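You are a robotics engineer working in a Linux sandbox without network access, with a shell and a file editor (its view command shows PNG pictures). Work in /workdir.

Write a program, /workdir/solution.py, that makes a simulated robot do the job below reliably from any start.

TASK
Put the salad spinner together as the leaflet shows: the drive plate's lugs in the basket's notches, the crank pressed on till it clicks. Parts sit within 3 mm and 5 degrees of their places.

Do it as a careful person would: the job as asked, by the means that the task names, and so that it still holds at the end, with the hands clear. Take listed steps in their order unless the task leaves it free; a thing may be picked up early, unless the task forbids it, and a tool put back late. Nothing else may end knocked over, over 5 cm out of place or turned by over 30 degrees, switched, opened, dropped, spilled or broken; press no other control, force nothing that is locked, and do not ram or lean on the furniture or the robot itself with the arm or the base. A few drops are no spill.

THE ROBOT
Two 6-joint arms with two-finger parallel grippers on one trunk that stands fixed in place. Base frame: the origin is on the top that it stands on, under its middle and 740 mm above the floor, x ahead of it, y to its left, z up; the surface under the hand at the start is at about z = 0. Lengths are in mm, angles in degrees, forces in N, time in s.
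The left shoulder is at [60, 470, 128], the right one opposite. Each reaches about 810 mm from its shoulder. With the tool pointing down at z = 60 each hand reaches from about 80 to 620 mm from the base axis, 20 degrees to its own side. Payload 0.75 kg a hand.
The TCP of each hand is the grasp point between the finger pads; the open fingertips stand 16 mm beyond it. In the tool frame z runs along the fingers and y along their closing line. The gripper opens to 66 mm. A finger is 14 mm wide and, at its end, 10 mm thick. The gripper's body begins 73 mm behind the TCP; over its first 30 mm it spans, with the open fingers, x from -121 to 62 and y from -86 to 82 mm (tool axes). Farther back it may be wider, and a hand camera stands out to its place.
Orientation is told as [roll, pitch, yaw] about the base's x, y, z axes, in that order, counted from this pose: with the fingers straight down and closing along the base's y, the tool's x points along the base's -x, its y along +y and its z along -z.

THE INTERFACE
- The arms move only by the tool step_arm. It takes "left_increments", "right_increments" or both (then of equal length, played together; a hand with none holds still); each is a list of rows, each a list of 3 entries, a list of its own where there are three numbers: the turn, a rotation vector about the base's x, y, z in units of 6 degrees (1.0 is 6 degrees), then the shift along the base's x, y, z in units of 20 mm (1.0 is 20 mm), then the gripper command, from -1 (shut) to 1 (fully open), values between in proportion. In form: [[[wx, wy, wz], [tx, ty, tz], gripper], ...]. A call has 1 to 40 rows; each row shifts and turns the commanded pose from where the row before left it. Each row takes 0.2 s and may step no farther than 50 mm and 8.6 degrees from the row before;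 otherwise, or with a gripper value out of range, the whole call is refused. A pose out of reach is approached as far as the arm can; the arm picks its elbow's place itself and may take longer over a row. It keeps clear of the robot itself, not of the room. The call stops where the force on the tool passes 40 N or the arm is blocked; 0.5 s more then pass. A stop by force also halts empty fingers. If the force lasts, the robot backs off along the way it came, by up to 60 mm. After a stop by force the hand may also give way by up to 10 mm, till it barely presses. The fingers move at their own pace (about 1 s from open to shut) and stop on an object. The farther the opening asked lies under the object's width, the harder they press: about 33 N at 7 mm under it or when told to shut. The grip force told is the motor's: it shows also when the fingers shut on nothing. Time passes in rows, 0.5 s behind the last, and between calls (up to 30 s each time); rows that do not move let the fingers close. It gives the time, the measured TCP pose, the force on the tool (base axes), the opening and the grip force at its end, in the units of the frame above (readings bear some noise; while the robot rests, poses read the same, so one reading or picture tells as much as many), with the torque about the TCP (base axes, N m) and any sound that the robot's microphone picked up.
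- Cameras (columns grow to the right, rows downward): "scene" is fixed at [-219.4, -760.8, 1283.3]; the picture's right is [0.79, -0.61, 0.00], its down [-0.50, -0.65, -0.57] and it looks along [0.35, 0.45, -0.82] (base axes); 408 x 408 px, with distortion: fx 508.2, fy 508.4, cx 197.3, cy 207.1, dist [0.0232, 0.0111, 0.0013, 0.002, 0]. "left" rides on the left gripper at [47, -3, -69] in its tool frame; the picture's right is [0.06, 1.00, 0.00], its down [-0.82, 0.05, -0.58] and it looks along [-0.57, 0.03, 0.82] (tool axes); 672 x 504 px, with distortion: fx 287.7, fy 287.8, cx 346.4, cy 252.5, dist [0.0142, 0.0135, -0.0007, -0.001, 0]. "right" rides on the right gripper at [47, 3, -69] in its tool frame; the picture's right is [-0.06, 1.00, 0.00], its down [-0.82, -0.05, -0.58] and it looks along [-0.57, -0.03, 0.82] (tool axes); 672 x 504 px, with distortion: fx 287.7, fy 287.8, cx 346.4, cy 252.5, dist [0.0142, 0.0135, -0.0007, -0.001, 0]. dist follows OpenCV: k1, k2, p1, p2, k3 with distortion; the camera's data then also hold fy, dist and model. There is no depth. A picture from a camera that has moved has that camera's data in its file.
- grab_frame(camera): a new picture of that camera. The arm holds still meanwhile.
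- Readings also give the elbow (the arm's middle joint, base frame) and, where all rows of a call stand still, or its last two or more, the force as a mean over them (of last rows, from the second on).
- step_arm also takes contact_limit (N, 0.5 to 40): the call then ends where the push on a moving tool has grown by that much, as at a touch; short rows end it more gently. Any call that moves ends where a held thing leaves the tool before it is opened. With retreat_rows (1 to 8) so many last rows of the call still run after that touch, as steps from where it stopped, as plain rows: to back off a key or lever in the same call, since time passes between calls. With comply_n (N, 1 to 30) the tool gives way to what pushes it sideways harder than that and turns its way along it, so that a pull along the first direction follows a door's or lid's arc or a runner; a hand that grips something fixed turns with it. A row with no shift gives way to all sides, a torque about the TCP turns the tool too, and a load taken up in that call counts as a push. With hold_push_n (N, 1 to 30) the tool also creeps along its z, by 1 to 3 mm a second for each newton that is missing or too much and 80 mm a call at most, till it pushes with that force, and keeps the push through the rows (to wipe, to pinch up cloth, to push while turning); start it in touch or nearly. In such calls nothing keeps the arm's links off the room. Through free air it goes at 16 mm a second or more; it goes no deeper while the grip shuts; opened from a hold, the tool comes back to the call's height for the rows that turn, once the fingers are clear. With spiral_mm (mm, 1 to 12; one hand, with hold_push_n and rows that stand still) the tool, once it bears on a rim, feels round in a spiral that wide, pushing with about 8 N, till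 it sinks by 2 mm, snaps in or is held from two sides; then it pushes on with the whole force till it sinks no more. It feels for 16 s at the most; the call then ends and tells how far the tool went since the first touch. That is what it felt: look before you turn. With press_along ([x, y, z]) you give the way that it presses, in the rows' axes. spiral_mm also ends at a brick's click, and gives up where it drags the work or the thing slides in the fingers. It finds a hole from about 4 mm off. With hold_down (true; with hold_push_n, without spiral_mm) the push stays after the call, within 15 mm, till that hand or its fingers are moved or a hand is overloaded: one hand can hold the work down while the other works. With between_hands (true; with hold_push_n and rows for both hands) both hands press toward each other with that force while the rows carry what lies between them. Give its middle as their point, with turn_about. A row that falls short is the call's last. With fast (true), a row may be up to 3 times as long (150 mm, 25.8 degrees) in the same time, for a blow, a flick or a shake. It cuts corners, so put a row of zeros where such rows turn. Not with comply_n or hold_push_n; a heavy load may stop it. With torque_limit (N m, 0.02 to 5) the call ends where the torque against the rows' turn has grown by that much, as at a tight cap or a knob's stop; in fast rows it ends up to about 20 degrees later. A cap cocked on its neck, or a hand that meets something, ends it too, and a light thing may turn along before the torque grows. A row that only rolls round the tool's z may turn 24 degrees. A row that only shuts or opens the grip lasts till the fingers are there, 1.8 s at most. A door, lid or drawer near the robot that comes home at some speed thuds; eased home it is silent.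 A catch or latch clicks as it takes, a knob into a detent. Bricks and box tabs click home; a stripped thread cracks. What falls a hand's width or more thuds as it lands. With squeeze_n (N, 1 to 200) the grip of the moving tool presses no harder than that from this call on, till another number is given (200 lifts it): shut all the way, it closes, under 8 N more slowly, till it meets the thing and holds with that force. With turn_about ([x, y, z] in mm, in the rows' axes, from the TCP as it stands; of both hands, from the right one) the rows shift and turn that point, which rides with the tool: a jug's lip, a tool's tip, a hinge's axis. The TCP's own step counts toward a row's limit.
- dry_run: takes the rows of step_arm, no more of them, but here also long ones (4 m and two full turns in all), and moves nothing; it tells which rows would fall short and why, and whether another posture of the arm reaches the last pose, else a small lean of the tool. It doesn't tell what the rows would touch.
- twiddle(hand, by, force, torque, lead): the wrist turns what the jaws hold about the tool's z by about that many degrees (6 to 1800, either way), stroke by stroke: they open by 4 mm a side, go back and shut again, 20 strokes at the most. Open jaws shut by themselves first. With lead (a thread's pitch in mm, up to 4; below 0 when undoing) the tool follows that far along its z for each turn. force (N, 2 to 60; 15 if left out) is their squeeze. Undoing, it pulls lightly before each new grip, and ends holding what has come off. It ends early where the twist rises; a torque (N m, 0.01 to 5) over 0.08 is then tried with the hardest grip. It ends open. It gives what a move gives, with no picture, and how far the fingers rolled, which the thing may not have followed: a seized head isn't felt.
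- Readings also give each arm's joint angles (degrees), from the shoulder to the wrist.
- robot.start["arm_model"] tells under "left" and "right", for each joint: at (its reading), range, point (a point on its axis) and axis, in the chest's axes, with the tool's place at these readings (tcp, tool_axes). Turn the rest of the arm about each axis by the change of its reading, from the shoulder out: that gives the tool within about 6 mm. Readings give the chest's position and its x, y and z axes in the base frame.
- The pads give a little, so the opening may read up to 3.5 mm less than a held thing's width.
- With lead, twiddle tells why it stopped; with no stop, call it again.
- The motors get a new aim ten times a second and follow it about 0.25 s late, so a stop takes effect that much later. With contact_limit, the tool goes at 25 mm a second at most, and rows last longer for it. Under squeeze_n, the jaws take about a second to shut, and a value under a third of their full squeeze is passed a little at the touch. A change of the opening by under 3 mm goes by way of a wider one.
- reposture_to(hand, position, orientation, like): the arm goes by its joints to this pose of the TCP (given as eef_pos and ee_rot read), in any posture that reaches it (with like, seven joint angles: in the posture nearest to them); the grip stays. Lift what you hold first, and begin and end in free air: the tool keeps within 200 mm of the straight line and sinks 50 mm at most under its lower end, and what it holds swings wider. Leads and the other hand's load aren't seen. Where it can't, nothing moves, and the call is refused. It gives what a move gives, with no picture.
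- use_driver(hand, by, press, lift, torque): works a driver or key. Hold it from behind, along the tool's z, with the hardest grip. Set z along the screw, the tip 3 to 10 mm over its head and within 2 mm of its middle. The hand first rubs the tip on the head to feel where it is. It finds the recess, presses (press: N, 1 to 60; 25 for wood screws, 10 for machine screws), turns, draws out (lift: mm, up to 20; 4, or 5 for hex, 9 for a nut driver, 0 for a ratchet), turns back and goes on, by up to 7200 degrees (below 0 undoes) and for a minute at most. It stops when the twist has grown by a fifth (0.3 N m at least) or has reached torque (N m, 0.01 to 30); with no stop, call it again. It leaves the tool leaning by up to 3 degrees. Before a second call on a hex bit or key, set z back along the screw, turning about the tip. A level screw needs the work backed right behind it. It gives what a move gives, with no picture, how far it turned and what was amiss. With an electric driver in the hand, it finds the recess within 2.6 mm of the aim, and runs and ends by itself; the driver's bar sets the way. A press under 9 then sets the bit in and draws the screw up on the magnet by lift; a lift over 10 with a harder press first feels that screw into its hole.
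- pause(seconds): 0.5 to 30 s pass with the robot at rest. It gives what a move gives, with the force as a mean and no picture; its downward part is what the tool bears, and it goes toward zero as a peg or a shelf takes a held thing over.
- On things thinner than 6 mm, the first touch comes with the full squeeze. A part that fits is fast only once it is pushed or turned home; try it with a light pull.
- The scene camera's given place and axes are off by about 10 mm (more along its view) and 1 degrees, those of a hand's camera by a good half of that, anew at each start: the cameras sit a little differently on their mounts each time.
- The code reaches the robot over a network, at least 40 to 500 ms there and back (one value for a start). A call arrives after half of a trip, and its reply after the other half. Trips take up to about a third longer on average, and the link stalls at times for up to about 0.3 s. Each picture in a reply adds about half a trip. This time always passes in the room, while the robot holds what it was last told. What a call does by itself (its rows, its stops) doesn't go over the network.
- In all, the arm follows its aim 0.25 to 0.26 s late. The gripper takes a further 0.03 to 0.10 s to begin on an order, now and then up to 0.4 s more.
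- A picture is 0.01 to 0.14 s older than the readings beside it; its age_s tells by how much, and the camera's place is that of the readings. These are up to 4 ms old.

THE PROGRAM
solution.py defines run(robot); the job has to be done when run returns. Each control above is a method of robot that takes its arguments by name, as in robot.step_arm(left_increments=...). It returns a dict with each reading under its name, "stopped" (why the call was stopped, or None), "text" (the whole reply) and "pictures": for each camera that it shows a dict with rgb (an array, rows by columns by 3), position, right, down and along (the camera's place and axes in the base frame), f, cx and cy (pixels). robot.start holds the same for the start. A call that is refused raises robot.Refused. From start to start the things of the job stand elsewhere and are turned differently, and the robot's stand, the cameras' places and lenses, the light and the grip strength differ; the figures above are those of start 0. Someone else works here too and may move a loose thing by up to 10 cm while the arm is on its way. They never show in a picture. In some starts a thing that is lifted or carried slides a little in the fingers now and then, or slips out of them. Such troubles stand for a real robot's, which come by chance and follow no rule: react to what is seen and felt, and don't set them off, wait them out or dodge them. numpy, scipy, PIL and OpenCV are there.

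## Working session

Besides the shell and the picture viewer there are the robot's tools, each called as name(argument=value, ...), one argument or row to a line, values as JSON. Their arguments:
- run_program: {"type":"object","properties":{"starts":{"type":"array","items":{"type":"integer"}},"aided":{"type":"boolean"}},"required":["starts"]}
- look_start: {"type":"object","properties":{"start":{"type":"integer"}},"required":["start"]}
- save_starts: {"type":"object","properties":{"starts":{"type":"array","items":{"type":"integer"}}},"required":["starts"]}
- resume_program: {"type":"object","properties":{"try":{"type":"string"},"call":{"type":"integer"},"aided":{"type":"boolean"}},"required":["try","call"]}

Start 0 reads:
clock: 0.0
left_eef_pos: [323.3, 145.4, 237.1]
left_ee_rot: [0.6, 0.4, 0.0]
left_wrist_force: [-0.1, -0.5, 0.5]
left_torque: [-0.01, 0.03, -0.01]
left_finger_gap: 66.1
left_grip_force: 0.1
left_joint angles: [51.0, 12.3, 0.0, 72.3, 0.0, 96.1, 50.9]
left_elbow: [139.3, 376.0, 407.8]
right_eef_pos: [320.0, -151.1, 237.3]
right_ee_rot: [-0.4, 0.5, 0.1]
right_wrist_force: [0.2, 0.4, -0.4]
right_torque: [-0.03, 0.04, -0.01]
right_finger_gap: 66.0
right_grip_force: 0.0
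right_joint angles: [50.7, 10.8, 0.0, 74.3, 0.2, 95.5, 50.7]
right_elbow: [132.8, -381.9, 414.9]
chest position: [-0.2, -0.1, 128.2]
chest axes: [[1.0, 0.0004, 0.0], [-0.0004, 1.0, 0.0], [0.0, 0.0, 1.0]]
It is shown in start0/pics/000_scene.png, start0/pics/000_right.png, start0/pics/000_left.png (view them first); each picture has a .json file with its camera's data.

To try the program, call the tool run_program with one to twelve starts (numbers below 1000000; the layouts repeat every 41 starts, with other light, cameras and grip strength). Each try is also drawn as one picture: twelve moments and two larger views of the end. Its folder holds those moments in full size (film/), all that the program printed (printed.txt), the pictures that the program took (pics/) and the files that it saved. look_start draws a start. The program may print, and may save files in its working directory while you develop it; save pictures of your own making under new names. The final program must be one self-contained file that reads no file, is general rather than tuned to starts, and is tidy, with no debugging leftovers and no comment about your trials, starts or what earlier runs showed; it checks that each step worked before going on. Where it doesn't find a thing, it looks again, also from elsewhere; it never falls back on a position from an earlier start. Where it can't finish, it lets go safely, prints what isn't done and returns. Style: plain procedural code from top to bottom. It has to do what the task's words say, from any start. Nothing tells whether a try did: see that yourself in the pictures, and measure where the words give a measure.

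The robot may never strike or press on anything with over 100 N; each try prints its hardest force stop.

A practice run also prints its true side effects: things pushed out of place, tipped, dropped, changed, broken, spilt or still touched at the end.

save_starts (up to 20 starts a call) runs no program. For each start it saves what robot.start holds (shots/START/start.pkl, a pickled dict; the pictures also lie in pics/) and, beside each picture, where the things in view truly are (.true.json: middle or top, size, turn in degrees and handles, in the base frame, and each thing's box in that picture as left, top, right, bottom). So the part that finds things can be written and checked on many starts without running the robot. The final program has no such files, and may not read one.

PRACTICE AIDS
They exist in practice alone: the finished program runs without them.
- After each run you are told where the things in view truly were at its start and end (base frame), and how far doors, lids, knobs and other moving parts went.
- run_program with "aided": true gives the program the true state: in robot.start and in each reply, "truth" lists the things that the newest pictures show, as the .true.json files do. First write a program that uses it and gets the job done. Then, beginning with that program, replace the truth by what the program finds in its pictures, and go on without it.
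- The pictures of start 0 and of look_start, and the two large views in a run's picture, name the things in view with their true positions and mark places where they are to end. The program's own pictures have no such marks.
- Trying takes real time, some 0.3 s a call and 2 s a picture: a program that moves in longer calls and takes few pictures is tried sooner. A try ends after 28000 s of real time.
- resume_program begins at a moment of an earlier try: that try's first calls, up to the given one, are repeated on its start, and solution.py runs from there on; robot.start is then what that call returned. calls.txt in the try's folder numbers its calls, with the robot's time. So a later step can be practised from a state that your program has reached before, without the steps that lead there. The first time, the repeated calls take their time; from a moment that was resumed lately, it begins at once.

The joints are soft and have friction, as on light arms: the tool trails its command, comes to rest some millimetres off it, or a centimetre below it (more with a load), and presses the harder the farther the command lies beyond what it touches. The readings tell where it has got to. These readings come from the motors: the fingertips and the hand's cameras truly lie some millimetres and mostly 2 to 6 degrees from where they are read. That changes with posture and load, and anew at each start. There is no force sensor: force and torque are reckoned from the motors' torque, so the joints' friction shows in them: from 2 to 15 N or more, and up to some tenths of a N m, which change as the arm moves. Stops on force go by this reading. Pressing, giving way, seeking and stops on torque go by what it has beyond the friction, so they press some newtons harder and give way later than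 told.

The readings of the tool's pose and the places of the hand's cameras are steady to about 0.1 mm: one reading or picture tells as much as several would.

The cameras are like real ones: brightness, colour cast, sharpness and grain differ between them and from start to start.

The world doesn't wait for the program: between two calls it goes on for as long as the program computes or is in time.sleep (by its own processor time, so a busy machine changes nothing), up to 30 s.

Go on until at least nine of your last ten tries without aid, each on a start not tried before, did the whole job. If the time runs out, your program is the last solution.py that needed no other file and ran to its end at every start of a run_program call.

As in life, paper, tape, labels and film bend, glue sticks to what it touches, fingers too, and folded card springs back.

```bash
cd /workdir; ls -laR . | head -50; cat start0/pics/*.json; nproc; free -g; python3 -c "import cv2, scipy, numpy; print(cv2.__version__, scipy.__version__, numpy.__version__)"; pip list 2>/dev/null
```

```text
.:
total 16
drwxr-xr-x  4 agent agent 4096 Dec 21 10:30 .
drwxr-xr-x 22 root  root  4096 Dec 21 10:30 ..
drwxr-xr-x  2 agent agent 4096 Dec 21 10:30 pics
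drwxr-xr-x  3 agent agent 4096 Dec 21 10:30 start0

./pics:
total 8
drwxr-xr-x 2 agent agent 4096 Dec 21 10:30 .
drwxr-xr-x 4 agent agent 4096 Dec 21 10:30 ..

./start0:
total 12
drwxr-xr-x 3 agent agent 4096 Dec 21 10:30 .
drwxr-xr-x 4 agent agent 4096 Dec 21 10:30 ..
drwxr-xr-x 2 agent agent 4096 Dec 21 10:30 pics

./start0/pics:
total 1056
drwxr-xr-x 2 agent agent   4096 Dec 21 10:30 .
drwxr-xr-x 3 agent agent   4096 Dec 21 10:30 ..
-rw-r--r-- 1 agent agent    272 Jan  1  1970 000_left.json
-rw-r--r-- 1 agent agent 397152 Jan  1  1970 000_left.png
-rw-r--r-- 1 agent agent    275 Jan  1  1970 000_right.json
-rw-r--r-- 1 agent agent 408013 Jan  1  1970 000_right.png
-rw-r--r-- 1 agent agent    273 Jan  1  1970 000_scene.json
-rw-r--r-- 1 agent agent 250905 Jan  1  1970 000_scene.png
{"position": [278.1, 142.0, 305.9], "right": [-0.0587, 0.9982, 0.0127], "down": [0.8209, 0.041, 0.5696], "along": [0.5681, 0.0438, -0.8218], "f": 287.7, "cx": 346.4, "cy": 252.5, "fy": 287.8, "dist": [0.0142, 0.0135, -0.0007, -0.001, 0], "model": "radial", "age_s": 0.019}{"position": [273.5, -147.0, 305.4], "right": [0.0598, 0.9982, -0.006], "down": [0.8219, -0.0458, 0.5679], "along": [0.5665, -0.0389, -0.8231], "f": 287.7, "cx": 346.4, "cy": 252.5, "fy": 287.8, "dist": [0.0142, 0.0135, -0.0007, -0.001, 0], "model": "radial", "age_s": 0.032}{"position": [-219.4, -760.8, 1283.3], "right": [0.7921, -0.6104, 0.0], "down": [-0.5013, -0.6505, -0.5706], "along": [0.3483, 0.452, -0.8212], "f": 508.2, "cx": 197.3, "cy": 207.1, "fy": 508.4, "dist": [0.0232, 0.0111, 0.0013, 0.002, 0], "model": "radial", "age_s": 0.035}2
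               total        used        free      shared  buff/cache   available
Mem:               3           0           3           0           0           3
Swap:              0           0           0
4.12.0 1.16.1 2.3.5
```

View /workdir/start0/pics/000_scene.png

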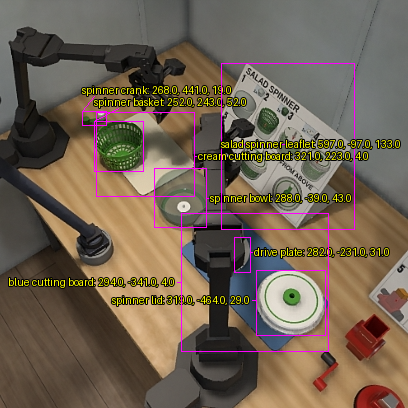

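View /workdir/start0/pics/000_right.png

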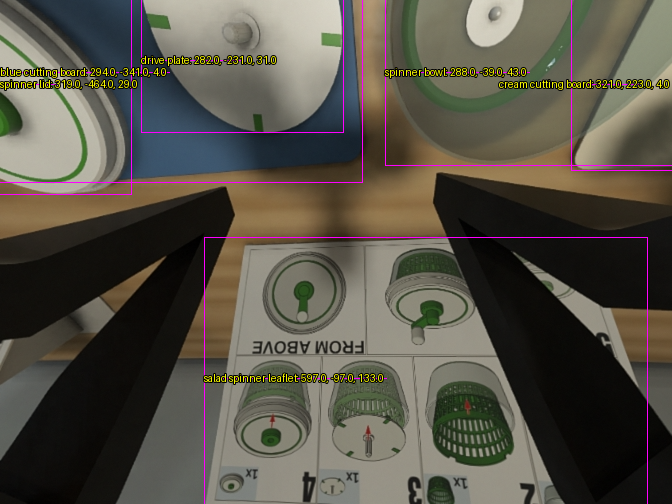

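View /workdir/start0/pics/000_left.png

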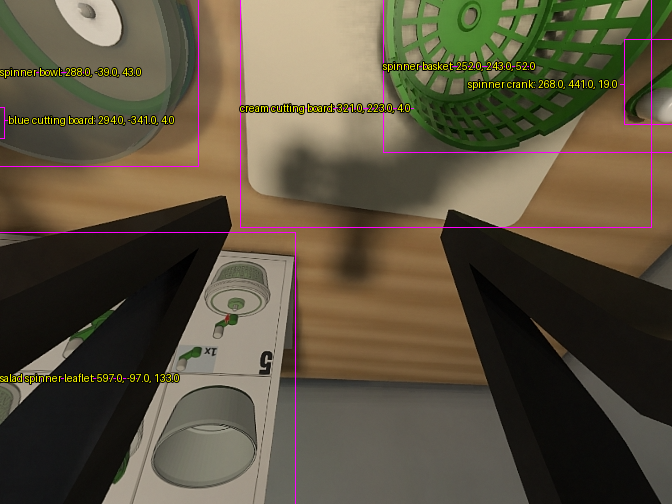

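save_starts(
  starts=[0,1,2,3,4,5,6,7,8,9,10,11,12,13,14,15,16,17,18,19],
)

```text
shots/0: start.pkl, pics/000_scene.true.json, pics/000_right.true.json, pics/000_left.true.json
shots/1: start.pkl, pics/000_scene.true.json, pics/000_right.true.json, pics/000_left.true.json
shots/2: start.pkl, pics/000_scene.true.json, pics/000_right.true.json, pics/000_left.true.json
shots/3: start.pkl, pics/000_scene.true.json, pics/000_right.true.json, pics/000_left.true.json
shots/4: start.pkl, pics/000_scene.true.json, pics/000_right.true.json, pics/000_left.true.json
shots/5: start.pkl, pics/000_scene.true.json, pics/000_right.true.json, pics/000_left.true.json
shots/6: start.pkl, pics/000_scene.true.json, pics/000_right.true.json, pics/000_left.true.json
shots/7: start.pkl, pics/000_scene.true.json, pics/000_right.true.json, pics/000_left.true.json
shots/8: start.pkl, pics/000_scene.true.json, pics/000_right.true.json, pics/000_left.true.json
shots/9: start.pkl, pics/000_scene.true.json, pics/000_right.true.json, pics/000_left.true.json
shots/10: start.pkl, pics/000_scene.true.json, pics/000_right.true.json, pics/000_left.true.json
shots/11: start.pkl, pics/000_scene.true.json, pics/000_right.true.json, pics/000_left.true.json
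shots/12: start.pkl, pics/000_scene.true.json, pics/000_right.true.json, pics/000_left.true.json
shots/13: start.pkl, pics/000_scene.true.json, pics/000_right.true.json, pics/000_left.true.json
shots/14: start.pkl, pics/000_scene.true.json, pics/000_right.true.json, pics/000_left.true.json
shots/15: start.pkl, pics/000_scene.true.json, pics/000_right.true.json, pics/000_left.true.json
shots/16: start.pkl, pics/000_scene.true.json, pics/000_right.true.json, pics/000_left.true.json
shots/17: start.pkl, pics/000_scene.true.json, pics/000_right.true.json, pics/000_left.true.json
shots/18: start.pkl, pics/000_scene.true.json, pics/000_right.true.json, pics/000_left.true.json
shots/19: start.pkl, pics/000_scene.true.json, pics/000_right.true.json, pics/000_left.true.json
```

look_start(
  start=1,
)

```text
clock: 0.0
left_eef_pos: [309.1, 173.1, 238.4]
left_ee_rot: [0.5, 0.4, 0.0]
left_wrist_force: [0.2, 0.3, 0.1]
left_torque: [0.0, -0.05, 0.01]
left_finger_gap: 66.0
left_grip_force: 0.0
left_joint angles: [50.0, 6.0, 0.0, 80.6, 0.0, 94.2, 49.9]
left_elbow: [117.8, 401.3, 420.0]
right_eef_pos: [281.4, -68.8, 261.5]
right_ee_rot: [-0.7, 0.3, 0.0]
right_wrist_force: [0.8, 0.7, 0.5]
right_torque: [0.02, -0.04, 0.04]
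right_finger_gap: 66.1
right_grip_force: 0.1
right_joint angles: [61.1, 23.0, 0.0, 51.5, 0.0, 106.3, 61.1]
right_elbow: [144.8, -316.1, 379.0]
chest position: [-0.1, 0.1, 127.8]
chest axes: [[1.0, 0.0, 0.0], [0.0, 1.0, 0.0], [0.0, 0.0, 1.0]]
pictures: runs/002_start1/pics/000_scene.png, runs/002_start1/pics/000_right.png, runs/002_start1/pics/000_left.png
```

```bash
cd /workdir; ls shots/0 shots/0/pics; cat shots/0/pics/000_scene.true.json; echo; python3 -c "
import pickle
d=pickle.load(open('shots/0/start.pkl','rb'))
for k,v in d.items():
    if k=='pictures':
        for c,p in v.items():
            print(c,{kk:(vv if kk!='rgb' else vv.shape) for kk,vv in p.items()})
    else: print(k,repr(v))
"
```

```text
shots/0:
pics
start.pkl

shots/0/pics:
000_left.json
000_left.png
000_left.true.json
000_right.json
000_right.png
000_right.true.json
000_scene.json
000_scene.png
000_scene.true.json
{"time_s": 0.0, "things": [{"name": "spinner bowl", "centre": [288.0, -39.0, 43.0], "size": [172.0, 172.0, 85.0], "yaw": -89.0, "tilt": 0, "foot_top_z": [0.0, 85.0], "box": [154, 168, 206, 227]}, {"name": "spinner basket", "centre": [252.0, 243.0, 52.0], "size": [152.0, 152.0, 88.0], "yaw": -60.0, "tilt": 0, "foot_top_z": [8.0, 96.0], "box": [94, 121, 143, 171]}, {"name": "drive plate", "centre": [282.0, -231.0, 31.0], "size": [153.0, 153.0, 46.0], "yaw": -99.0, "tilt": 0, "foot_top_z": [8.0, 54.0], "box": [234, 237, 250, 272]}, {"name": "spinner lid", "centre": [319.0, -464.0, 29.0], "size": [182.0, 182.0, 42.0], "yaw": -46.0, "tilt": 0, "foot_top_z": [8.0, 50.0], "box": [256, 270, 325, 335]}, {"name": "spinner crank", "centre": [268.0, 441.0, 19.0], "size": [24.0, 79.0, 38.0], "yaw": -118.0, "tilt": 0, "foot_top_z": [0.0, 38.0], "box": [82, 111, 106, 125]}, {"name": "cream cutting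 board", "centre": [321.0, 223.0, 4.0], "size": [306.0, 206.0, 8.0], "yaw": -92.0, "tilt": 0, "foot_top_z": [0.0, 8.0], "box": [96, 112, 194, 196]}, {"name": "blue cutting board", "centre": [294.0, -341.0, 4.0], "size": [386.0, 206.0, 8.0], "yaw": -89.0, "tilt": 0, "foot_top_z": [0.0, 8.0], "box": [181, 213, 328, 351]}, {"name": "salad spinner leaflet", "centre": [597.0, -97.0, 133.0], "size": [420.0, 193.0, 265.0], "yaw": -90.0, "tilt": 0, "foot_top_z": [0.0, 265.0], "box": [221, 63, 354, 229]}]}
stopped None
text 'clock: 0.0\nleft_eef_pos: [323.3, 145.4, 237.1]\nleft_ee_rot: [0.6, 0.4, 0.0]\nleft_wrist_force: [-0.1, -0.5, 0.5]\nleft_torque: [-0.01, 0.03, -0.01]\nleft_finger_gap: 66.1\nleft_grip_force: 0.1\nleft_joint angles: [51.0, 12.3, 0.0, 72.3, 0.0, 96.1, 50.9]\nleft_elbow: [139.3, 376.0, 407.8]\nright_eef_pos: [320.0, -151.1, 237.3]\nright_ee_rot: [-0.4, 0.5, 0.1]\nright_wrist_force: [0.2, 0.4, -0.4]\nright_torque: [-0.03, 0.04, -0.01]\nright_finger_gap: 66.0\nright_grip_force: 0.0\nright_joint angles: [50.7, 10.8, 0.0, 74.3, 0.2, 95.5, 50.7]\nright_elbow: [132.8, -381.9, 414.9]\nchest position: [-0.2, -0.1, 128.2]\nchest axes: [[1.0, 0.0004, 0.0], [-0.0004, 1.0, 0.0], [0.0, 0.0, 1.0]]'
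clock 0.0
left_eef_pos [323.3, 145.4, 237.1]
left_ee_rot [0.6, 0.4, 0.0]
left_wrist_force [-0.1, -0.5, 0.5]
left_torque [-0.01, 0.03, -0.01]
left_finger_gap 66.1
left_grip_force 0.1
left_joint angles [51.0, 12.3, 0.0, 72.3, 0.0, 96.1, 50.9]
left_elbow [139.3, 376.0, 407.8]
right_eef_pos [320.0, -151.1, 237.3]
right_ee_rot [-0.4, 0.5, 0.1]
right_wrist_force [0.2, 0.4, -0.4]
right_torque [-0.03, 0.04, -0.01]
right_finger_gap 66.0
right_grip_force 0.0
right_joint angles [50.7, 10.8, 0.0, 74.3, 0.2, 95.5, 50.7]
right_elbow [132.8, -381.9, 414.9]
chest position [-0.2, -0.1, 128.2]
chest axes [[1.0, 0.0004, 0.0], [-0.0004, 1.0, 0.0], [0.0, 0.0, 1.0]]
scene {'position': array([-219.4, -760.8, 1283.3]), 'right': array([ 0.7921, -0.6104,  0.    ]), 'down': array([-0.5013, -0.6505, -0.5706]), 'along': array([ 0.3483,  0.452 , -0.8212]), 'f': 508.2, 'cx': 197.3, 'cy': 207.1, 'fy': 508.4, 'dist': array([0.0232, 0.0111, 0.0013, 0.002 , 0.    ]), 'model': 'radial', 'age_s': 0.035, 'rgb': (408, 408, 3)}
right {'position': array([ 273.5, -147. ,  305.4]), 'right': array([ 0.0598,  0.9982, -0.006 ]), 'down': array([ 0.8219, -0.0458,  0.5679]), 'along': array([ 0.5665, -0.0389, -0.8231]), 'f': 287.7, 'cx': 346.4, 'cy': 252.5, 'fy': 287.8, 'dist': array([ 0.0142,  0.0135, -0.0007, -0.001 ,  0.    ]), 'model': 'radial', 'age_s': 0.032, 'rgb': (504, 672, 3)}
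left {'position': array([278.1, 142. , 305.9]), 'right': array([-0.0587,  0.9982,  0.0127]), 'down': array([0.8209, 0.041 , 0.5696]), 'along': array([ 0.5681,  0.0438, -0.8218]), 'f': 287.7, 'cx': 346.4, 'cy': 252.5, 'fy': 287.8, 'dist': array([ 0.0142,  0.0135, -0.0007, -0.001 ,  0.    ]), 'model': 'radial', 'age_s': 0.019, 'rgb': (504, 672, 3)}
arm_model {'left': {'at': [50.98, 12.29, 0.0, 72.31, -0.03, 96.14, 50.94], 'range': [[-175.0, 175.0], [-104.0, 70.0], [0.0, 0.0], [2.0, 178.0], [-175.0, 175.0], [-105.0, 126.0], [-175.0, 175.0]], 'point': [[60.0, 470.0, -48.0], [60.0, 470.0, 0.0], [60.0, 470.0, 0.0], [136.8, 375.2, 280.5], [262.2, 220.5, 299.3], [324.9, 143.1, 308.7], [324.1, 144.2, 204.0]], 'axis': [[0.0, 0.0, -1.0], [0.7769, 0.6296, 0.0], [0.0, 0.0, 0.0], [0.7769, 0.6296, 0.0], [-0.6268, 0.7735, -0.0941], [0.7769, 0.6296, 0.0005], [0.0077, -0.0103, 0.9999]], 'slides': [False, False, False, False, False, False, False], 'tcp': [323.4, 145.2, 109.0], 'tool_axes': [[-1.0, -0.0001, 0.0069], [0.0, 0.9999, 0.0103], [-0.0069, 0.0103, -0.9999]]}, 'right': {'at': [50.74, 10.82, 0.0, 74.33, 0.16, 95.53, 50.65], 'range': [[-175.0, 175.0], [-104.0, 70.0], [0.0, 0.0], [2.0, 178.0], [-175.0, 175.0], [-105.0, 126.0], [-175.0, 175.0]], 'point': [[60.0, -470.0, -48.0], [60.0, -470.0, 0.0], [60.0, -470.0, 0.0], [132.6, -381.1, 283.5], [258.7, -226.8, 300.5], [321.8, -149.7, 308.9], [320.8, -150.4, 204.2]], 'axis': [[0.0, 0.0, 1.0], [-0.7743, 0.6328, 0.0], [0.0, 0.0, 0.0], [-0.7743, 0.6328, 0.0], [0.6305, 0.7715, 0.0846], [-0.7745, 0.6326, 0.0027], [-0.0096, -0.0074, -0.9999]], 'slides': [False, False, False, False, False, False, False], 'tcp': [320.0, -151.1, 109.2], 'tool_axes': [[-1.0, -0.001, 0.0088], [-0.0011, 1.0, -0.0074], [-0.0088, -0.0074, -0.9999]]}}
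```

save_starts(
  starts=[20,21,22,23,24,25,26,27,28,29,30,31,32,33,34,35,36,37,38,39],
)

```text
shots/20: start.pkl, pics/000_scene.true.json, pics/000_right.true.json, pics/000_left.true.json
shots/21: start.pkl, pics/000_scene.true.json, pics/000_right.true.json, pics/000_left.true.json
shots/22: start.pkl, pics/000_scene.true.json, pics/000_right.true.json, pics/000_left.true.json
shots/23: start.pkl, pics/000_scene.true.json, pics/000_right.true.json, pics/000_left.true.json
shots/24: start.pkl, pics/000_scene.true.json, pics/000_right.true.json, pics/000_left.true.json
shots/25: start.pkl, pics/000_scene.true.json, pics/000_right.true.json, pics/000_left.true.json
shots/26: start.pkl, pics/000_scene.true.json, pics/000_right.true.json, pics/000_left.true.json
shots/27: start.pkl, pics/000_scene.true.json, pics/000_right.true.json, pics/000_left.true.json
shots/28: start.pkl, pics/000_scene.true.json, pics/000_right.true.json, pics/000_left.true.json
shots/29: start.pkl, pics/000_scene.true.json, pics/000_right.true.json, pics/000_left.true.json
shots/30: start.pkl, pics/000_scene.true.json, pics/000_right.true.json, pics/000_left.true.json
shots/31: start.pkl, pics/000_scene.true.json, pics/000_right.true.json, pics/000_left.true.json
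shots/32: start.pkl, pics/000_scene.true.json, pics/000_right.true.json, pics/000_left.true.json
shots/33: start.pkl, pics/000_scene.true.json, pics/000_right.true.json, pics/000_left.true.json
shots/34: start.pkl, pics/000_scene.true.json, pics/000_right.true.json, pics/000_left.true.json
shots/35: start.pkl, pics/000_scene.true.json, pics/000_right.true.json, pics/000_left.true.json
shots/36: start.pkl, pics/000_scene.true.json, pics/000_right.true.json, pics/000_left.true.json
shots/37: start.pkl, pics/000_scene.true.json, pics/000_right.true.json, pics/000_left.true.json
shots/38: start.pkl, pics/000_scene.true.json, pics/000_right.true.json, pics/000_left.true.json
shots/39: start.pkl, pics/000_scene.true.json, pics/000_right.true.json, pics/000_left.true.json
```

View /workdir/runs/002_start1/pics/000_scene.png

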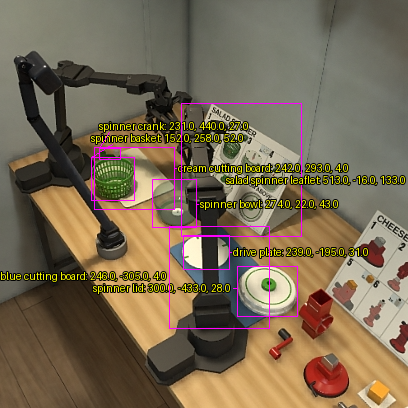

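```bash
cd /workdir; python3 -c "
import json,glob,pickle
for s in range(40):
    T={}
    for c in ['scene','left','right']:
        for t in json.load(open(f'shots/{s}/pics/000_{c}.true.json'))['things']: T[t['name']]=t
    d=pickle.load(open(f'shots/{s}/start.pkl','rb'))
    print(s,' | '.join('%s %s %s y%d'%(n.split()[-1] if 'board' not in n else n[:5],[int(x) for x in t['centre']],[int(x) for x in t['size']],t['yaw']) for n,t in T.items() if 'board' not in n and 'leaf' not in n))
print()
for s in range(40):
    T={}
    for c in ['scene','left','right']:
        for t in json.load(open(f'shots/{s}/pics/000_{c}.true.json'))['things']: T[t['name']]=t
    d=pickle.load(open(f'shots/{s}/start.pkl','rb'))
    print(s,' | '.join('%s %s %s y%d'%(n,[int(x) for x in t['centre']],[int(x) for x in t['size']],t['yaw']) for n,t in T.items() if 'board' in n or 'leaf' in n or ('spinner' not in n and 'drive' not in n)), d['left_eef_pos'], d['right_eef_pos'])
"
python3 -c "
from PIL import Image
for k in range(4):
    im=Image.new('RGB',(408*4,408*3))
    for i in range(12):
        s=k*12+i
        if s<40: im.paste(Image.open(f'shots/{s}/pics/000_scene.png'),(408*(i%4),408*(i//4)))
    im.save(f'pics/scenes{k}.png')
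"
```

```text
0 bowl [288, -39, 43] [172, 172, 85] y-89 | basket [252, 243, 52] [152, 152, 88] y-60 | plate [282, -231, 31] [153, 153, 46] y-99 | lid [319, -464, 29] [182, 182, 42] y-46 | crank [268, 441, 19] [24, 79, 38] y-118
1 bowl [274, 22, 43] [172, 172, 85] y-92 | basket [152, 258, 52] [152, 152, 88] y-9 | plate [239, -195, 31] [153, 153, 46] y-102 | lid [300, -433, 28] [182, 182, 42] y-18 | crank [231, 440, 27] [24, 79, 38] y-129
2 bowl [302, 27, 43] [172, 172, 85] y-86 | basket [335, 242, 52] [152, 152, 88] y4 | plate [306, -170, 31] [153, 153, 46] y-94 | lid [296, -452, 29] [182, 182, 42] y-175 | crank [294, 423, 27] [24, 79, 38] y48
3 bowl [279, 7, 43] [172, 172, 85] y-92 | basket [276, 216, 52] [152, 152, 88] y-67 | plate [202, -191, 31] [153, 153, 46] y5 | lid [346, -425, 29] [182, 182, 42] y119 | crank [270, 391, 27] [24, 79, 38] y53
4 bowl [284, 5, 43] [172, 172, 85] y-90 | basket [275, 227, 52] [152, 152, 88] y32 | plate [299, -207, 31] [153, 153, 46] y95 | lid [338, -448, 29] [182, 182, 42] y-95 | crank [325, 477, 19] [24, 79, 38] y-137
5 bowl [298, 110, 43] [172, 172, 85] y-83 | basket [323, 314, 52] [152, 152, 88] y176 | plate [211, -98, 31] [153, 153, 46] y0 | lid [230, -320, 28] [182, 182, 42] y157 | crank [279, 526, 27] [24, 79, 38] y-107
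6 bowl [302, 115, 43] [172, 172, 85] y-89 | basket [195, 304, 52] [152, 152, 88] y-98 | plate [291, -89, 31] [153, 153, 46] y-102 | lid [254, -327, 29] [182, 182, 42] y7 | crank [251, 532, 27] [24, 79, 38] y-158 | housing [370, -510, 76] [72, 63, 152] y-90 | cube [360, -755, 24] [37, 37, 37] y-82 | slab [360, -755, 3] [70, 70, 5] y-90
7 bowl [325, 26, 43] [172, 172, 85] y-95 | basket [251, 216, 52] [152, 152, 88] y178 | plate [287, -188, 31] [153, 153, 46] y-96 | lid [274, -404, 29] [182, 182, 42] y79 | crank [372, 403, 27] [24, 79, 38] y137
8 bowl [335, -1, 43] [172, 172, 85] y178 | basket [196, 263, 52] [152, 152, 88] y0 | plate [274, -236, 31] [153, 153, 46] y-116 | lid [281, -448, 29] [182, 182, 42] y-88 | crank [245, 430, 27] [24, 79, 38] y37
9 bowl [333, 39, 43] [172, 172, 85] y-86 | basket [200, 295, 52] [152, 152, 88] y-82 | plate [202, -183, 31] [153, 153, 46] y-79 | lid [395, -391, 29] [182, 182, 42] y177 | crank [401, 374, 27] [24, 79, 38] y-150
10 bowl [252, 5, 43] [172, 172, 85] y-89 | basket [154, 280, 52] [152, 152, 88] y-173 | plate [197, -203, 31] [153, 153, 46] y92 | lid [286, -457, 28] [182, 182, 42] y104 | crank [303, 268, 27] [24, 79, 38] y53
11 bowl [274, 106, 43] [172, 172, 85] y-91 | basket [232, 346, 52] [152, 152, 88] y-135 | plate [337, -90, 31] [153, 153, 46] y-6 | lid [231, -310, 29] [182, 182, 42] y12 | crank [389, 481, 27] [24, 79, 38] y-98
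12 bowl [316, 11, 43] [172, 172, 85] y-87 | basket [308, 219, 52] [152, 152, 88] y-67 | plate [276, -202, 31] [153, 153, 46] y164 | lid [307, -424, 29] [182, 182, 42] y6 | crank [314, 372, 27] [24, 79, 38] y33
13 bowl [287, -38, 43] [172, 172, 85] y-89 | basket [225, 215, 52] [152, 152, 88] y92 | plate [281, -233, 31] [153, 153, 46] y-96 | lid [383, -428, 29] [182, 182, 42] y-92 | crank [238, 347, 27] [24, 79, 38] y95
14 bowl [300, 10, 43] [172, 172, 85] y-90 | basket [360, 222, 52] [152, 152, 88] y-81 | plate [268, -194, 31] [153, 153, 46] y-82 | lid [350, -437, 29] [182, 182, 42] y-84 | crank [346, 387, 27] [24, 79, 38] y-111
15 bowl [328, 7, 43] [172, 172, 85] y-92 | basket [261, 227, 52] [152, 152, 88] y-93 | plate [214, -233, 31] [153, 153, 46] y-161 | lid [324, -426, 29] [182, 182, 42] y2 | crank [310, 389, 27] [24, 79, 38] y156
16 bowl [287, 6, 43] [172, 172, 85] y-91 | basket [331, 224, 52] [152, 152, 88] y10 | plate [280, -192, 31] [153, 153, 46] y-106 | lid [298, -402, 29] [182, 182, 42] y-96 | crank [275, 449, 24] [24, 79, 38] y65
17 bowl [292, 8, 43] [172, 172, 85] y-92 | basket [300, 220, 52] [152, 152, 88] y-65 | plate [263, -175, 31] [153, 153, 46] y-178 | lid [301, -431, 29] [182, 182, 42] y-110 | crank [309, 376, 27] [24, 79, 38] y27
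18 bowl [310, 65, 43] [172, 172, 85] y-87 | basket [238, 274, 52] [152, 152, 88] y62 | plate [273, -130, 31] [153, 153, 46] y96 | lid [318, -373, 29] [182, 182, 42] y-114 | crank [285, 502, 24] [24, 79, 38] y-126
19 bowl [307, 12, 43] [172, 172, 85] y-97 | basket [192, 248, 52] [152, 152, 88] y-63 | plate [207, -197, 31] [153, 153, 46] y-95 | lid [296, -436, 29] [182, 182, 42] y-16 | crank [247, 447, 24] [24, 79, 38] y124
20 bowl [303, 19, 43] [172, 172, 85] y-84 | basket [288, 301, 52] [152, 152, 88] y-17 | plate [211, -187, 31] [153, 153, 46] y8 | lid [328, -433, 29] [182, 182, 42] y174 | crank [301, 435, 27] [24, 79, 38] y29
21 bowl [290, 222, 43] [172, 172, 85] y-91 | basket [256, 403, 52] [152, 152, 88] y-92 | plate [291, 23, 31] [153, 153, 46] y-97 | lid [226, -225, 27] [182, 182, 42] y66 | crank [391, 419, 27] [24, 79, 38] y-47 | housing [370, -410, 76] [72, 63, 152] y-90 | crank [256, -395, 12] [24, 86, 60] y162 | cube [360, -655, 24] [37, 37, 37] y-82 | slab [360, -655, 3] [70, 70, 5] y-90
22 bowl [250, -40, 43] [172, 172, 85] y-90 | basket [204, 166, 52] [152, 152, 88] y40 | plate [287, -241, 31] [153, 153, 46] y5 | lid [318, -494, 28] [182, 182, 42] y-81 | crank [352, 308, 27] [24, 79, 38] y157
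23 bowl [238, 113, 43] [172, 172, 85] y-90 | basket [257, 319, 52] [152, 152, 88] y32 | plate [245, -86, 31] [153, 153, 46] y-106 | lid [204, -281, 29] [182, 182, 42] y177 | crank [279, 502, 27] [24, 79, 38] y-119 | housing [320, -510, 76] [72, 63, 152] y-90
24 bowl [235, 63, 43] [172, 172, 85] y-85 | basket [153, 260, 51] [152, 152, 88] y-88 | plate [268, -139, 31] [153, 153, 46] y-103 | lid [283, -383, 29] [182, 182, 42] y72 | crank [189, 402, 27] [24, 79, 38] y-168
25 bowl [315, 15, 43] [172, 172, 85] y-85 | basket [291, 271, 52] [152, 152, 88] y-52 | plate [258, -179, 31] [153, 153, 46] y-173 | lid [281, -389, 29] [182, 182, 42] y-180 | crank [223, 446, 27] [24, 79, 38] y-153
26 bowl [250, 60, 43] [172, 172, 85] y-90 | basket [207, 259, 52] [152, 152, 88] y-69 | plate [297, -174, 31] [153, 153, 46] y-170 | lid [270, -398, 29] [182, 182, 42] y-173 | crank [342, 404, 27] [24, 79, 38] y172
27 bowl [345, 76, 43] [172, 172, 85] y177 | basket [223, 360, 52] [152, 152, 88] y97 | plate [274, -137, 31] [153, 153, 46] y-99 | lid [225, -354, 29] [182, 182, 42] y-4 | crank [372, 485, 27] [24, 79, 38] y-118 | housing [370, -560, 76] [72, 63, 152] y-90 | crank [256, -545, 12] [24, 86, 60] y162 | cube [360, -805, 24] [37, 37, 37] y-82
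28 bowl [273, 11, 43] [172, 172, 85] y-89 | basket [310, 206, 52] [152, 152, 88] y-166 | plate [240, -185, 31] [153, 153, 46] y89 | lid [312, -420, 29] [182, 182, 42] y-143 | crank [314, 397, 27] [24, 79, 38] y-74
29 bowl [306, 35, 43] [172, 172, 85] y-89 | basket [303, 284, 52] [152, 152, 88] y170 | plate [300, -185, 31] [153, 153, 46] y-100 | lid [395, -402, 29] [182, 182, 42] y163 | crank [341, 413, 27] [24, 79, 38] y-44
30 bowl [304, 11, 43] [172, 172, 85] y-90 | basket [255, 221, 52] [152, 152, 88] y72 | plate [322, -200, 31] [153, 153, 46] y86 | lid [298, -418, 29] [182, 182, 42] y-3 | crank [393, 285, 27] [24, 79, 38] y17
31 bowl [313, 5, 43] [172, 172, 85] y-90 | basket [261, 231, 52] [152, 152, 88] y153 | plate [305, -193, 31] [153, 153, 46] y-99 | lid [394, -400, 29] [182, 182, 42] y-99 | crank [268, 410, 27] [24, 79, 38] y154
32 bowl [330, 6, 43] [172, 172, 85] y-88 | basket [202, 201, 52] [152, 152, 88] y-101 | plate [233, -201, 31] [153, 153, 46] y-167 | lid [297, -422, 29] [182, 182, 42] y99 | crank [287, 410, 27] [24, 79, 38] y-86
33 bowl [300, 10, 43] [172, 172, 85] y-90 | basket [291, 215, 52] [152, 152, 88] y9 | plate [305, -189, 31] [153, 153, 46] y-104 | lid [257, -395, 29] [182, 182, 42] y-96 | crank [301, 395, 27] [24, 79, 38] y84
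34 bowl [300, 110, 43] [172, 172, 85] y-90 | basket [315, 335, 52] [152, 152, 88] y-14 | plate [254, -94, 31] [153, 153, 46] y-104 | lid [249, -297, 29] [182, 182, 42] y-94 | crank [208, 494, 27] [24, 79, 38] y147
35 bowl [250, 60, 43] [172, 172, 85] y-90 | basket [220, 272, 52] [152, 152, 88] y-147 | plate [215, -154, 31] [153, 153, 46] y169 | lid [234, -380, 29] [182, 182, 42] y-13 | crank [243, 459, 27] [24, 79, 38] y54 | housing [320, -560, 76] [72, 63, 152] y-90 | crank [206, -545, 12] [24, 86, 60] y162
36 bowl [288, 20, 43] [172, 172, 85] y-87 | basket [276, 232, 52] [152, 152, 88] y-108 | plate [313, -179, 31] [153, 153, 46] y-92 | lid [317, -419, 29] [182, 182, 42] y30 | crank [384, 419, 27] [24, 79, 38] y9
37 bowl [285, 59, 43] [172, 172, 85] y-90 | basket [250, 256, 52] [152, 152, 88] y89 | plate [258, -178, 31] [153, 153, 46] y-88 | lid [310, -403, 27] [182, 182, 42] y90 | crank [298, 419, 27] [24, 79, 38] y103
38 bowl [310, 66, 43] [172, 172, 85] y-92 | basket [250, 276, 52] [152, 152, 88] y-90 | plate [289, -132, 31] [153, 153, 46] y-100 | lid [261, -369, 29] [182, 182, 42] y123 | crank [269, 526, 19] [24, 79, 38] y-84
39 bowl [325, 15, 43] [172, 172, 85] y-89 | basket [250, 296, 52] [152, 152, 88] y71 | plate [228, -175, 31] [153, 153, 46] y95 | lid [279, -394, 29] [182, 182, 42] y-102 | crank [384, 379, 27] [24, 79, 38] y-115

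0 cream cutting board [321, 223, 4] [306, 206, 8] y-92 | blue cutting board [294, -341, 4] [386, 206, 8] y-89 | salad spinner leaflet [597, -97, 133] [420, 193, 265] y-90 [323.3, 145.4, 237.1] [320.0, -151.1, 237.3]
1 cream cutting board [242, 293, 4] [306, 206, 8] y-92 | salad spinner leaflet [513, -16, 133] [420, 193, 265] y-84 | blue cutting board [246, -305, 4] [386, 206, 8] y-92 [309.1, 173.1, 238.4] [281.4, -68.8, 261.5]
2 cream cutting board [307, 287, 4] [306, 206, 8] y-90 | blue cutting board [310, -295, 4] [386, 206, 8] y-90 | salad spinner leaflet [560, 63, 133] [420, 193, 265] y-87 [304.9, 181.6, 237.9] [331.3, -126.4, 237.2]
3 cream cutting board [268, 289, 4] [306, 206, 8] y-87 | blue cutting board [298, -293, 4] [386, 206, 8] y-88 | salad spinner leaflet [564, 52, 133] [420, 193, 265] y-78 [310.3, 171.2, 238.0] [318.9, -153.6, 237.4]
4 cream cutting board [315, 275, 4] [306, 206, 8] y-92 | blue cutting board [310, -297, 4] [386, 206, 8] y-89 | salad spinner leaflet [596, 80, 133] [420, 193, 265] y-97 [315.8, 160.2, 237.4] [335.8, -113.6, 236.6]
5 blue cutting board [310, -195, 4] [386, 206, 8] y-90 | cream cutting board [304, 393, 4] [306, 206, 8] y-88 | salad spinner leaflet [560, 168, 133] [420, 193, 265] y-84 [275.3, 222.9, 311.3] [288.3, -33.1, 274.9]
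6 grater housing [370, -510, 76] [72, 63, 152] y-90 | cheese grater leaflet [594, -640, 133] [420, 193, 265] y-90 | cream cutting board [281, 386, 4] [306, 206, 8] y-93 | cheddar cube [360, -755, 24] [37, 37, 37] y-82 | blue cutting board [298, -199, 4] [386, 206, 8] y-92 | small cheese slab [360, -755, 3] [70, 70, 5] y-90 | salad spinner leaflet [584, 135, 133] [420, 193, 265] y-81 [308.8, 283.2, 287.6] [396.2, -470.3, 204.8]
7 cream cutting board [298, 293, 4] [306, 206, 8] y-87 | salad spinner leaflet [552, -86, 133] [420, 193, 265] y-90 | blue cutting board [305, -297, 4] [386, 206, 8] y-86 [324.6, 142.4, 237.1] [276.7, -88.2, 285.5]
8 blue cutting board [296, -297, 4] [386, 206, 8] y-89 | salad spinner leaflet [584, -11, 133] [420, 193, 265] y-86 | cream cutting board [251, 282, 4] [306, 206, 8] y-102 [322.7, 148.2, 277.6] [332.0, -123.7, 238.2]
9 blue cutting board [310, -295, 4] [386, 206, 8] y-90 | cream cutting board [299, 324, 4] [306, 206, 8] y-99 | salad spinner leaflet [610, 39, 133] [420, 193, 265] y-86 [310.0, 172.4, 275.9] [342.5, -90.6, 236.4]
10 blue cutting board [260, -295, 4] [386, 206, 8] y-90 | cream cutting board [240, 296, 4] [306, 206, 8] y-95 | salad spinner leaflet [553, -68, 133] [420, 193, 265] y-103 [321.7, 149.1, 238.5] [313.2, -165.6, 238.5]
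11 cream cutting board [299, 369, 4] [306, 206, 8] y-92 | blue cutting board [291, -204, 4] [386, 206, 8] y-93 | salad spinner leaflet [562, 27, 133] [420, 193, 265] y-97 [318.3, 272.1, 238.4] [289.2, -22.5, 235.2]
12 cream cutting board [320, 279, 4] [306, 206, 8] y-92 | blue cutting board [303, -299, 4] [386, 206, 8] y-86 | salad spinner leaflet [602, 31, 133] [420, 193, 265] y-81 [338.9, 104.9, 236.1] [336.7, -110.2, 236.6]
13 cream cutting board [322, 229, 4] [306, 206, 8] y-87 | salad spinner leaflet [580, 86, 133] [420, 193, 265] y-91 | blue cutting board [300, -342, 4] [386, 206, 8] y-86 [340.5, 97.8, 236.2] [325.2, -141.0, 236.8]
14 cream cutting board [322, 270, 4] [306, 206, 8] y-90 | blue cutting board [317, -294, 4] [386, 206, 8] y-87 | salad spinner leaflet [602, -60, 133] [420, 193, 265] y-90 [323.0, 145.3, 237.3] [268.3, -110.5, 283.2]
15 cream cutting board [317, 286, 4] [306, 206, 8] y-95 | blue cutting board [329, -311, 4] [386, 206, 8] y-84 | salad spinner leaflet [592, -106, 133] [420, 193, 265] y-85 [327.5, 135.6, 236.6] [312.3, -166.9, 257.7]
16 cream cutting board [313, 283, 4] [306, 206, 8] y-85 | salad spinner leaflet [565, 69, 133] [420, 193, 265] y-92 | blue cutting board [279, -303, 4] [386, 206, 8] y-96 [322.5, 147.3, 237.1] [319.9, -153.7, 287.7]
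17 cream cutting board [310, 280, 4] [306, 206, 8] y-90 | salad spinner leaflet [580, -26, 133] [420, 193, 265] y-97 | blue cutting board [310, -298, 4] [386, 206, 8] y-88 [328.3, 132.7, 237.6] [338.8, -103.3, 236.4]
18 blue cutting board [319, -237, 4] [386, 206, 8] y-88 | cream cutting board [295, 332, 4] [306, 206, 8] y-89 | salad spinner leaflet [607, 7, 133] [420, 193, 265] y-79 [332.2, 254.9, 283.3] [345.0, -80.9, 235.5]
19 cream cutting board [262, 280, 4] [306, 206, 8] y-92 | salad spinner leaflet [574, -118, 133] [420, 193, 265] y-79 | blue cutting board [289, -293, 4] [386, 206, 8] y-90 [325.7, 140.4, 237.6] [334.8, -115.3, 237.2]
20 cream cutting board [285, 321, 4] [306, 206, 8] y-109 | blue cutting board [310, -295, 4] [386, 206, 8] y-90 | salad spinner leaflet [603, 65, 133] [420, 193, 265] y-97 [317.4, 157.5, 237.8] [331.7, -124.1, 263.8]
21 grater housing [370, -410, 76] [72, 63, 152] y-90 | cheese grater leaflet [594, -540, 133] [420, 193, 265] y-90 | grater crank [256, -395, 12] [24, 86, 60] y162 | cheddar cube [360, -655, 24] [37, 37, 37] y-82 | small cheese slab [360, -655, 3] [70, 70, 5] y-90 | cream cutting board [310, 480, 4] [306, 206, 8] y-90 | salad spinner leaflet [609, 233, 133] [420, 193, 265] y-101 | blue cutting board [306, -86, 4] [386, 206, 8] y-87 [315.3, 403.1, 355.5] [395.9, -470.2, 204.7]
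22 salad spinner leaflet [515, -38, 133] [420, 193, 265] y-87 | blue cutting board [283, -342, 4] [386, 206, 8] y-91 | cream cutting board [260, 230, 4] [306, 206, 8] y-90 [349.2, 61.8, 235.4] [355.8, -221.1, 237.6]
23 grater housing [320, -510, 76] [72, 63, 152] y-90 | cheese grater leaflet [544, -640, 133] [420, 193, 265] y-90 | cream cutting board [240, 371, 4] [306, 206, 8] y-92 | salad spinner leaflet [529, 116, 133] [420, 193, 265] y-104 | blue cutting board [243, -197, 4] [386, 206, 8] y-96 [304.1, 288.4, 320.3] [395.9, -469.8, 204.6]
24 salad spinner leaflet [528, 77, 133] [420, 193, 265] y-85 | blue cutting board [273, -249, 4] [386, 206, 8] y-93 | cream cutting board [261, 331, 4] [306, 206, 8] y-88 [308.3, 175.2, 261.2] [343.5, -88.0, 236.2]
25 salad spinner leaflet [541, -43, 133] [420, 193, 265] y-92 | cream cutting board [281, 312, 4] [306, 206, 8] y-94 | blue cutting board [317, -291, 4] [386, 206, 8] y-90 [313.0, 165.2, 238.0] [336.7, -108.9, 236.4]
26 salad spinner leaflet [537, 32, 133] [420, 193, 265] y-96 | cream cutting board [260, 330, 4] [306, 206, 8] y-90 | blue cutting board [266, -249, 4] [386, 206, 8] y-95 [317.1, 158.3, 237.3] [347.9, -65.9, 235.2]
27 grater housing [370, -560, 76] [72, 63, 152] y-90 | grater crank [256, -545, 12] [24, 86, 60] y162 | cream cutting board [301, 356, 4] [306, 206, 8] y-101 | cheese grater leaflet [594, -690, 133] [420, 193, 265] y-90 | blue cutting board [286, -247, 4] [386, 206, 8] y-89 | salad spinner leaflet [613, 67, 133] [420, 193, 265] y-74 | cheddar cube [360, -805, 24] [37, 37, 37] y-82 [285.9, 209.7, 310.5] [397.0, -469.6, 306.0]
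28 cream cutting board [260, 277, 4] [306, 206, 8] y-89 | salad spinner leaflet [581, 137, 133] [420, 193, 265] y-107 | blue cutting board [310, -295, 4] [386, 206, 8] y-90 [332.0, 123.8, 236.2] [335.9, -113.3, 267.7]
29 salad spinner leaflet [575, -39, 133] [420, 193, 265] y-97 | cream cutting board [260, 324, 4] [306, 206, 8] y-100 | blue cutting board [310, -295, 4] [386, 206, 8] y-90 [308.3, 175.3, 257.8] [344.3, -83.6, 236.0]
30 cream cutting board [308, 285, 4] [306, 206, 8] y-79 | blue cutting board [290, -296, 4] [386, 206, 8] y-95 | salad spinner leaflet [610, 52, 133] [420, 193, 265] y-77 [322.0, 147.9, 236.5] [321.4, -150.4, 237.1]
31 cream cutting board [327, 290, 4] [306, 206, 8] y-85 | blue cutting board [318, -303, 4] [386, 206, 8] y-89 | salad spinner leaflet [597, -39, 133] [420, 193, 265] y-81 [321.4, 149.6, 237.0] [269.8, -107.7, 281.0]
32 cream cutting board [290, 277, 4] [306, 206, 8] y-93 | blue cutting board [313, -293, 4] [386, 206, 8] y-89 | salad spinner leaflet [607, 21, 133] [420, 193, 265] y-101 [314.6, 163.7, 237.1] [321.8, -148.9, 237.3]
33 blue cutting board [307, -300, 4] [386, 206, 8] y-94 | cream cutting board [333, 279, 4] [306, 206, 8] y-91 | salad spinner leaflet [591, -7, 133] [420, 193, 265] y-97 [329.6, 130.0, 236.8] [317.8, -156.2, 237.4]
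34 blue cutting board [256, -204, 4] [386, 206, 8] y-94 | cream cutting board [305, 377, 4] [306, 206, 8] y-89 | salad spinner leaflet [559, 184, 133] [420, 193, 265] y-86 [311.0, 280.3, 342.3] [290.5, -6.3, 235.5]
35 grater housing [320, -560, 76] [72, 63, 152] y-90 | salad spinner leaflet [503, 148, 133] [420, 193, 265] y-91 | cream cutting board [248, 329, 4] [306, 206, 8] y-95 | grater crank [206, -545, 12] [24, 86, 60] y162 | cheese grater leaflet [544, -690, 133] [420, 193, 265] y-90 | blue cutting board [276, -242, 4] [386, 206, 8] y-91 [350.3, 228.9, 238.1] [396.1, -470.9, 235.7]
36 cream cutting board [319, 288, 4] [306, 206, 8] y-86 | blue cutting board [274, -301, 4] [386, 206, 8] y-85 | salad spinner leaflet [566, -69, 133] [420, 193, 265] y-91 [314.8, 162.7, 237.6] [275.9, -89.3, 278.2]
37 blue cutting board [260, -245, 4] [386, 206, 8] y-90 | cream cutting board [272, 337, 4] [306, 206, 8] y-84 | salad spinner leaflet [556, 22, 133] [420, 193, 265] y-77 [297.3, 193.5, 302.9] [279.8, -77.0, 262.8]
38 salad spinner leaflet [595, -12, 133] [420, 193, 265] y-90 | blue cutting board [300, -242, 4] [386, 206, 8] y-90 | cream cutting board [317, 326, 4] [306, 206, 8] y-89 [295.1, 196.5, 305.0] [349.6, -58.4, 236.0]
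39 cream cutting board [289, 310, 4] [306, 206, 8] y-107 | blue cutting board [299, -304, 4] [386, 206, 8] y-102 | salad spinner leaflet [584, -16, 133] [420, 193, 265] y-95 [326.1, 139.2, 236.9] [330.3, -126.9, 237.5]
```

View /workdir/pics/scenes0.png

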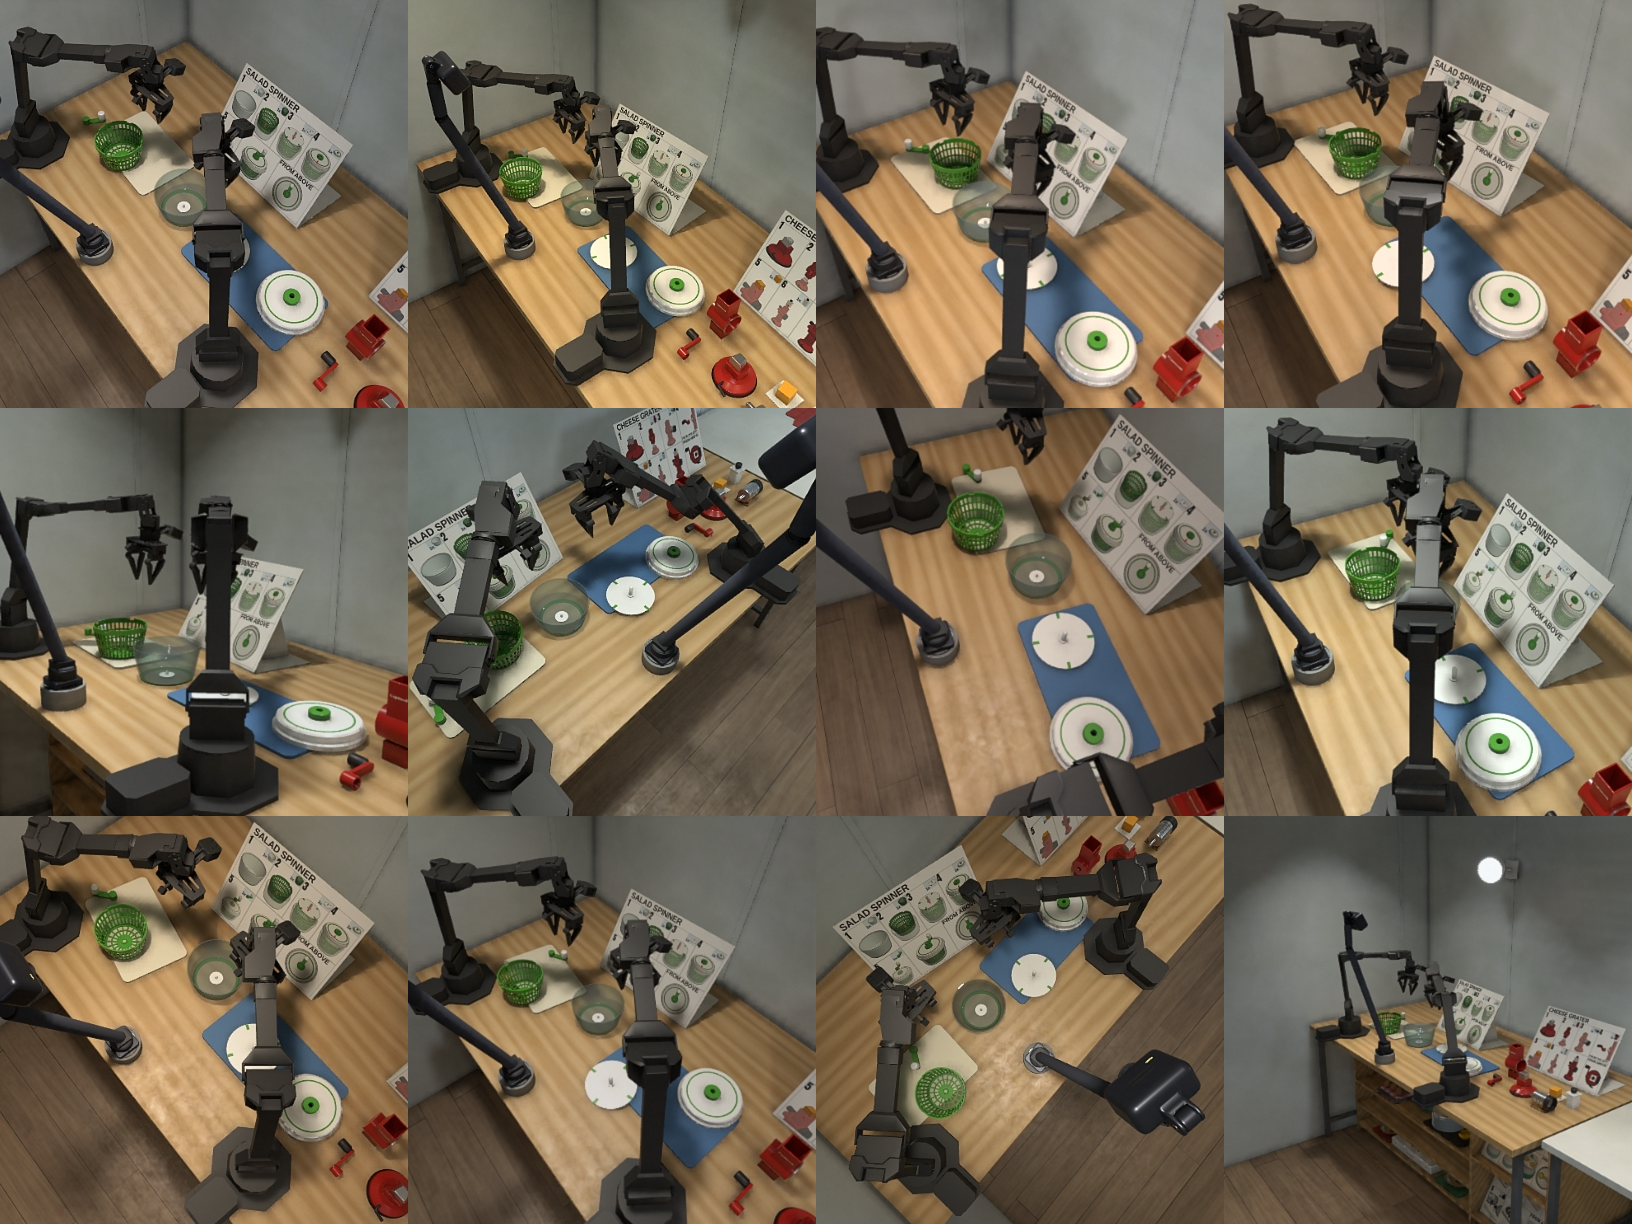

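```bash
cd /workdir; python3 -c "
from PIL import Image
im=Image.new('RGB',(672*2,504*2))
for i,(s,c) in enumerate([(7,'right'),(7,'left'),(21,'right'),(21,'left')]):
    im.paste(Image.open(f'shots/{s}/pics/000_{c}.png').rotate(180),(672*(1-i%2),504*(i//2)))
im.save('pics/a.png')
import pickle
for s in [0,1,2,6,21]:
    d=pickle.load(open(f'shots/{s}/start.pkl','rb'))
    for c in ['left','right']:
        print(s,c,{k:v for k,v in d[c].items() if k!='rgb'}, d[c+'_eef_pos'], d[c+'_ee_rot'])
"
```

```text
Traceback (most recent call last):
  File "<string>", line 11, in <module>
    print(s,c,{k:v for k,v in d[c].items() if k!='rgb'}, d[c+'_eef_pos'], d[c+'_ee_rot'])
                              ~^^^
KeyError: 'left'
```

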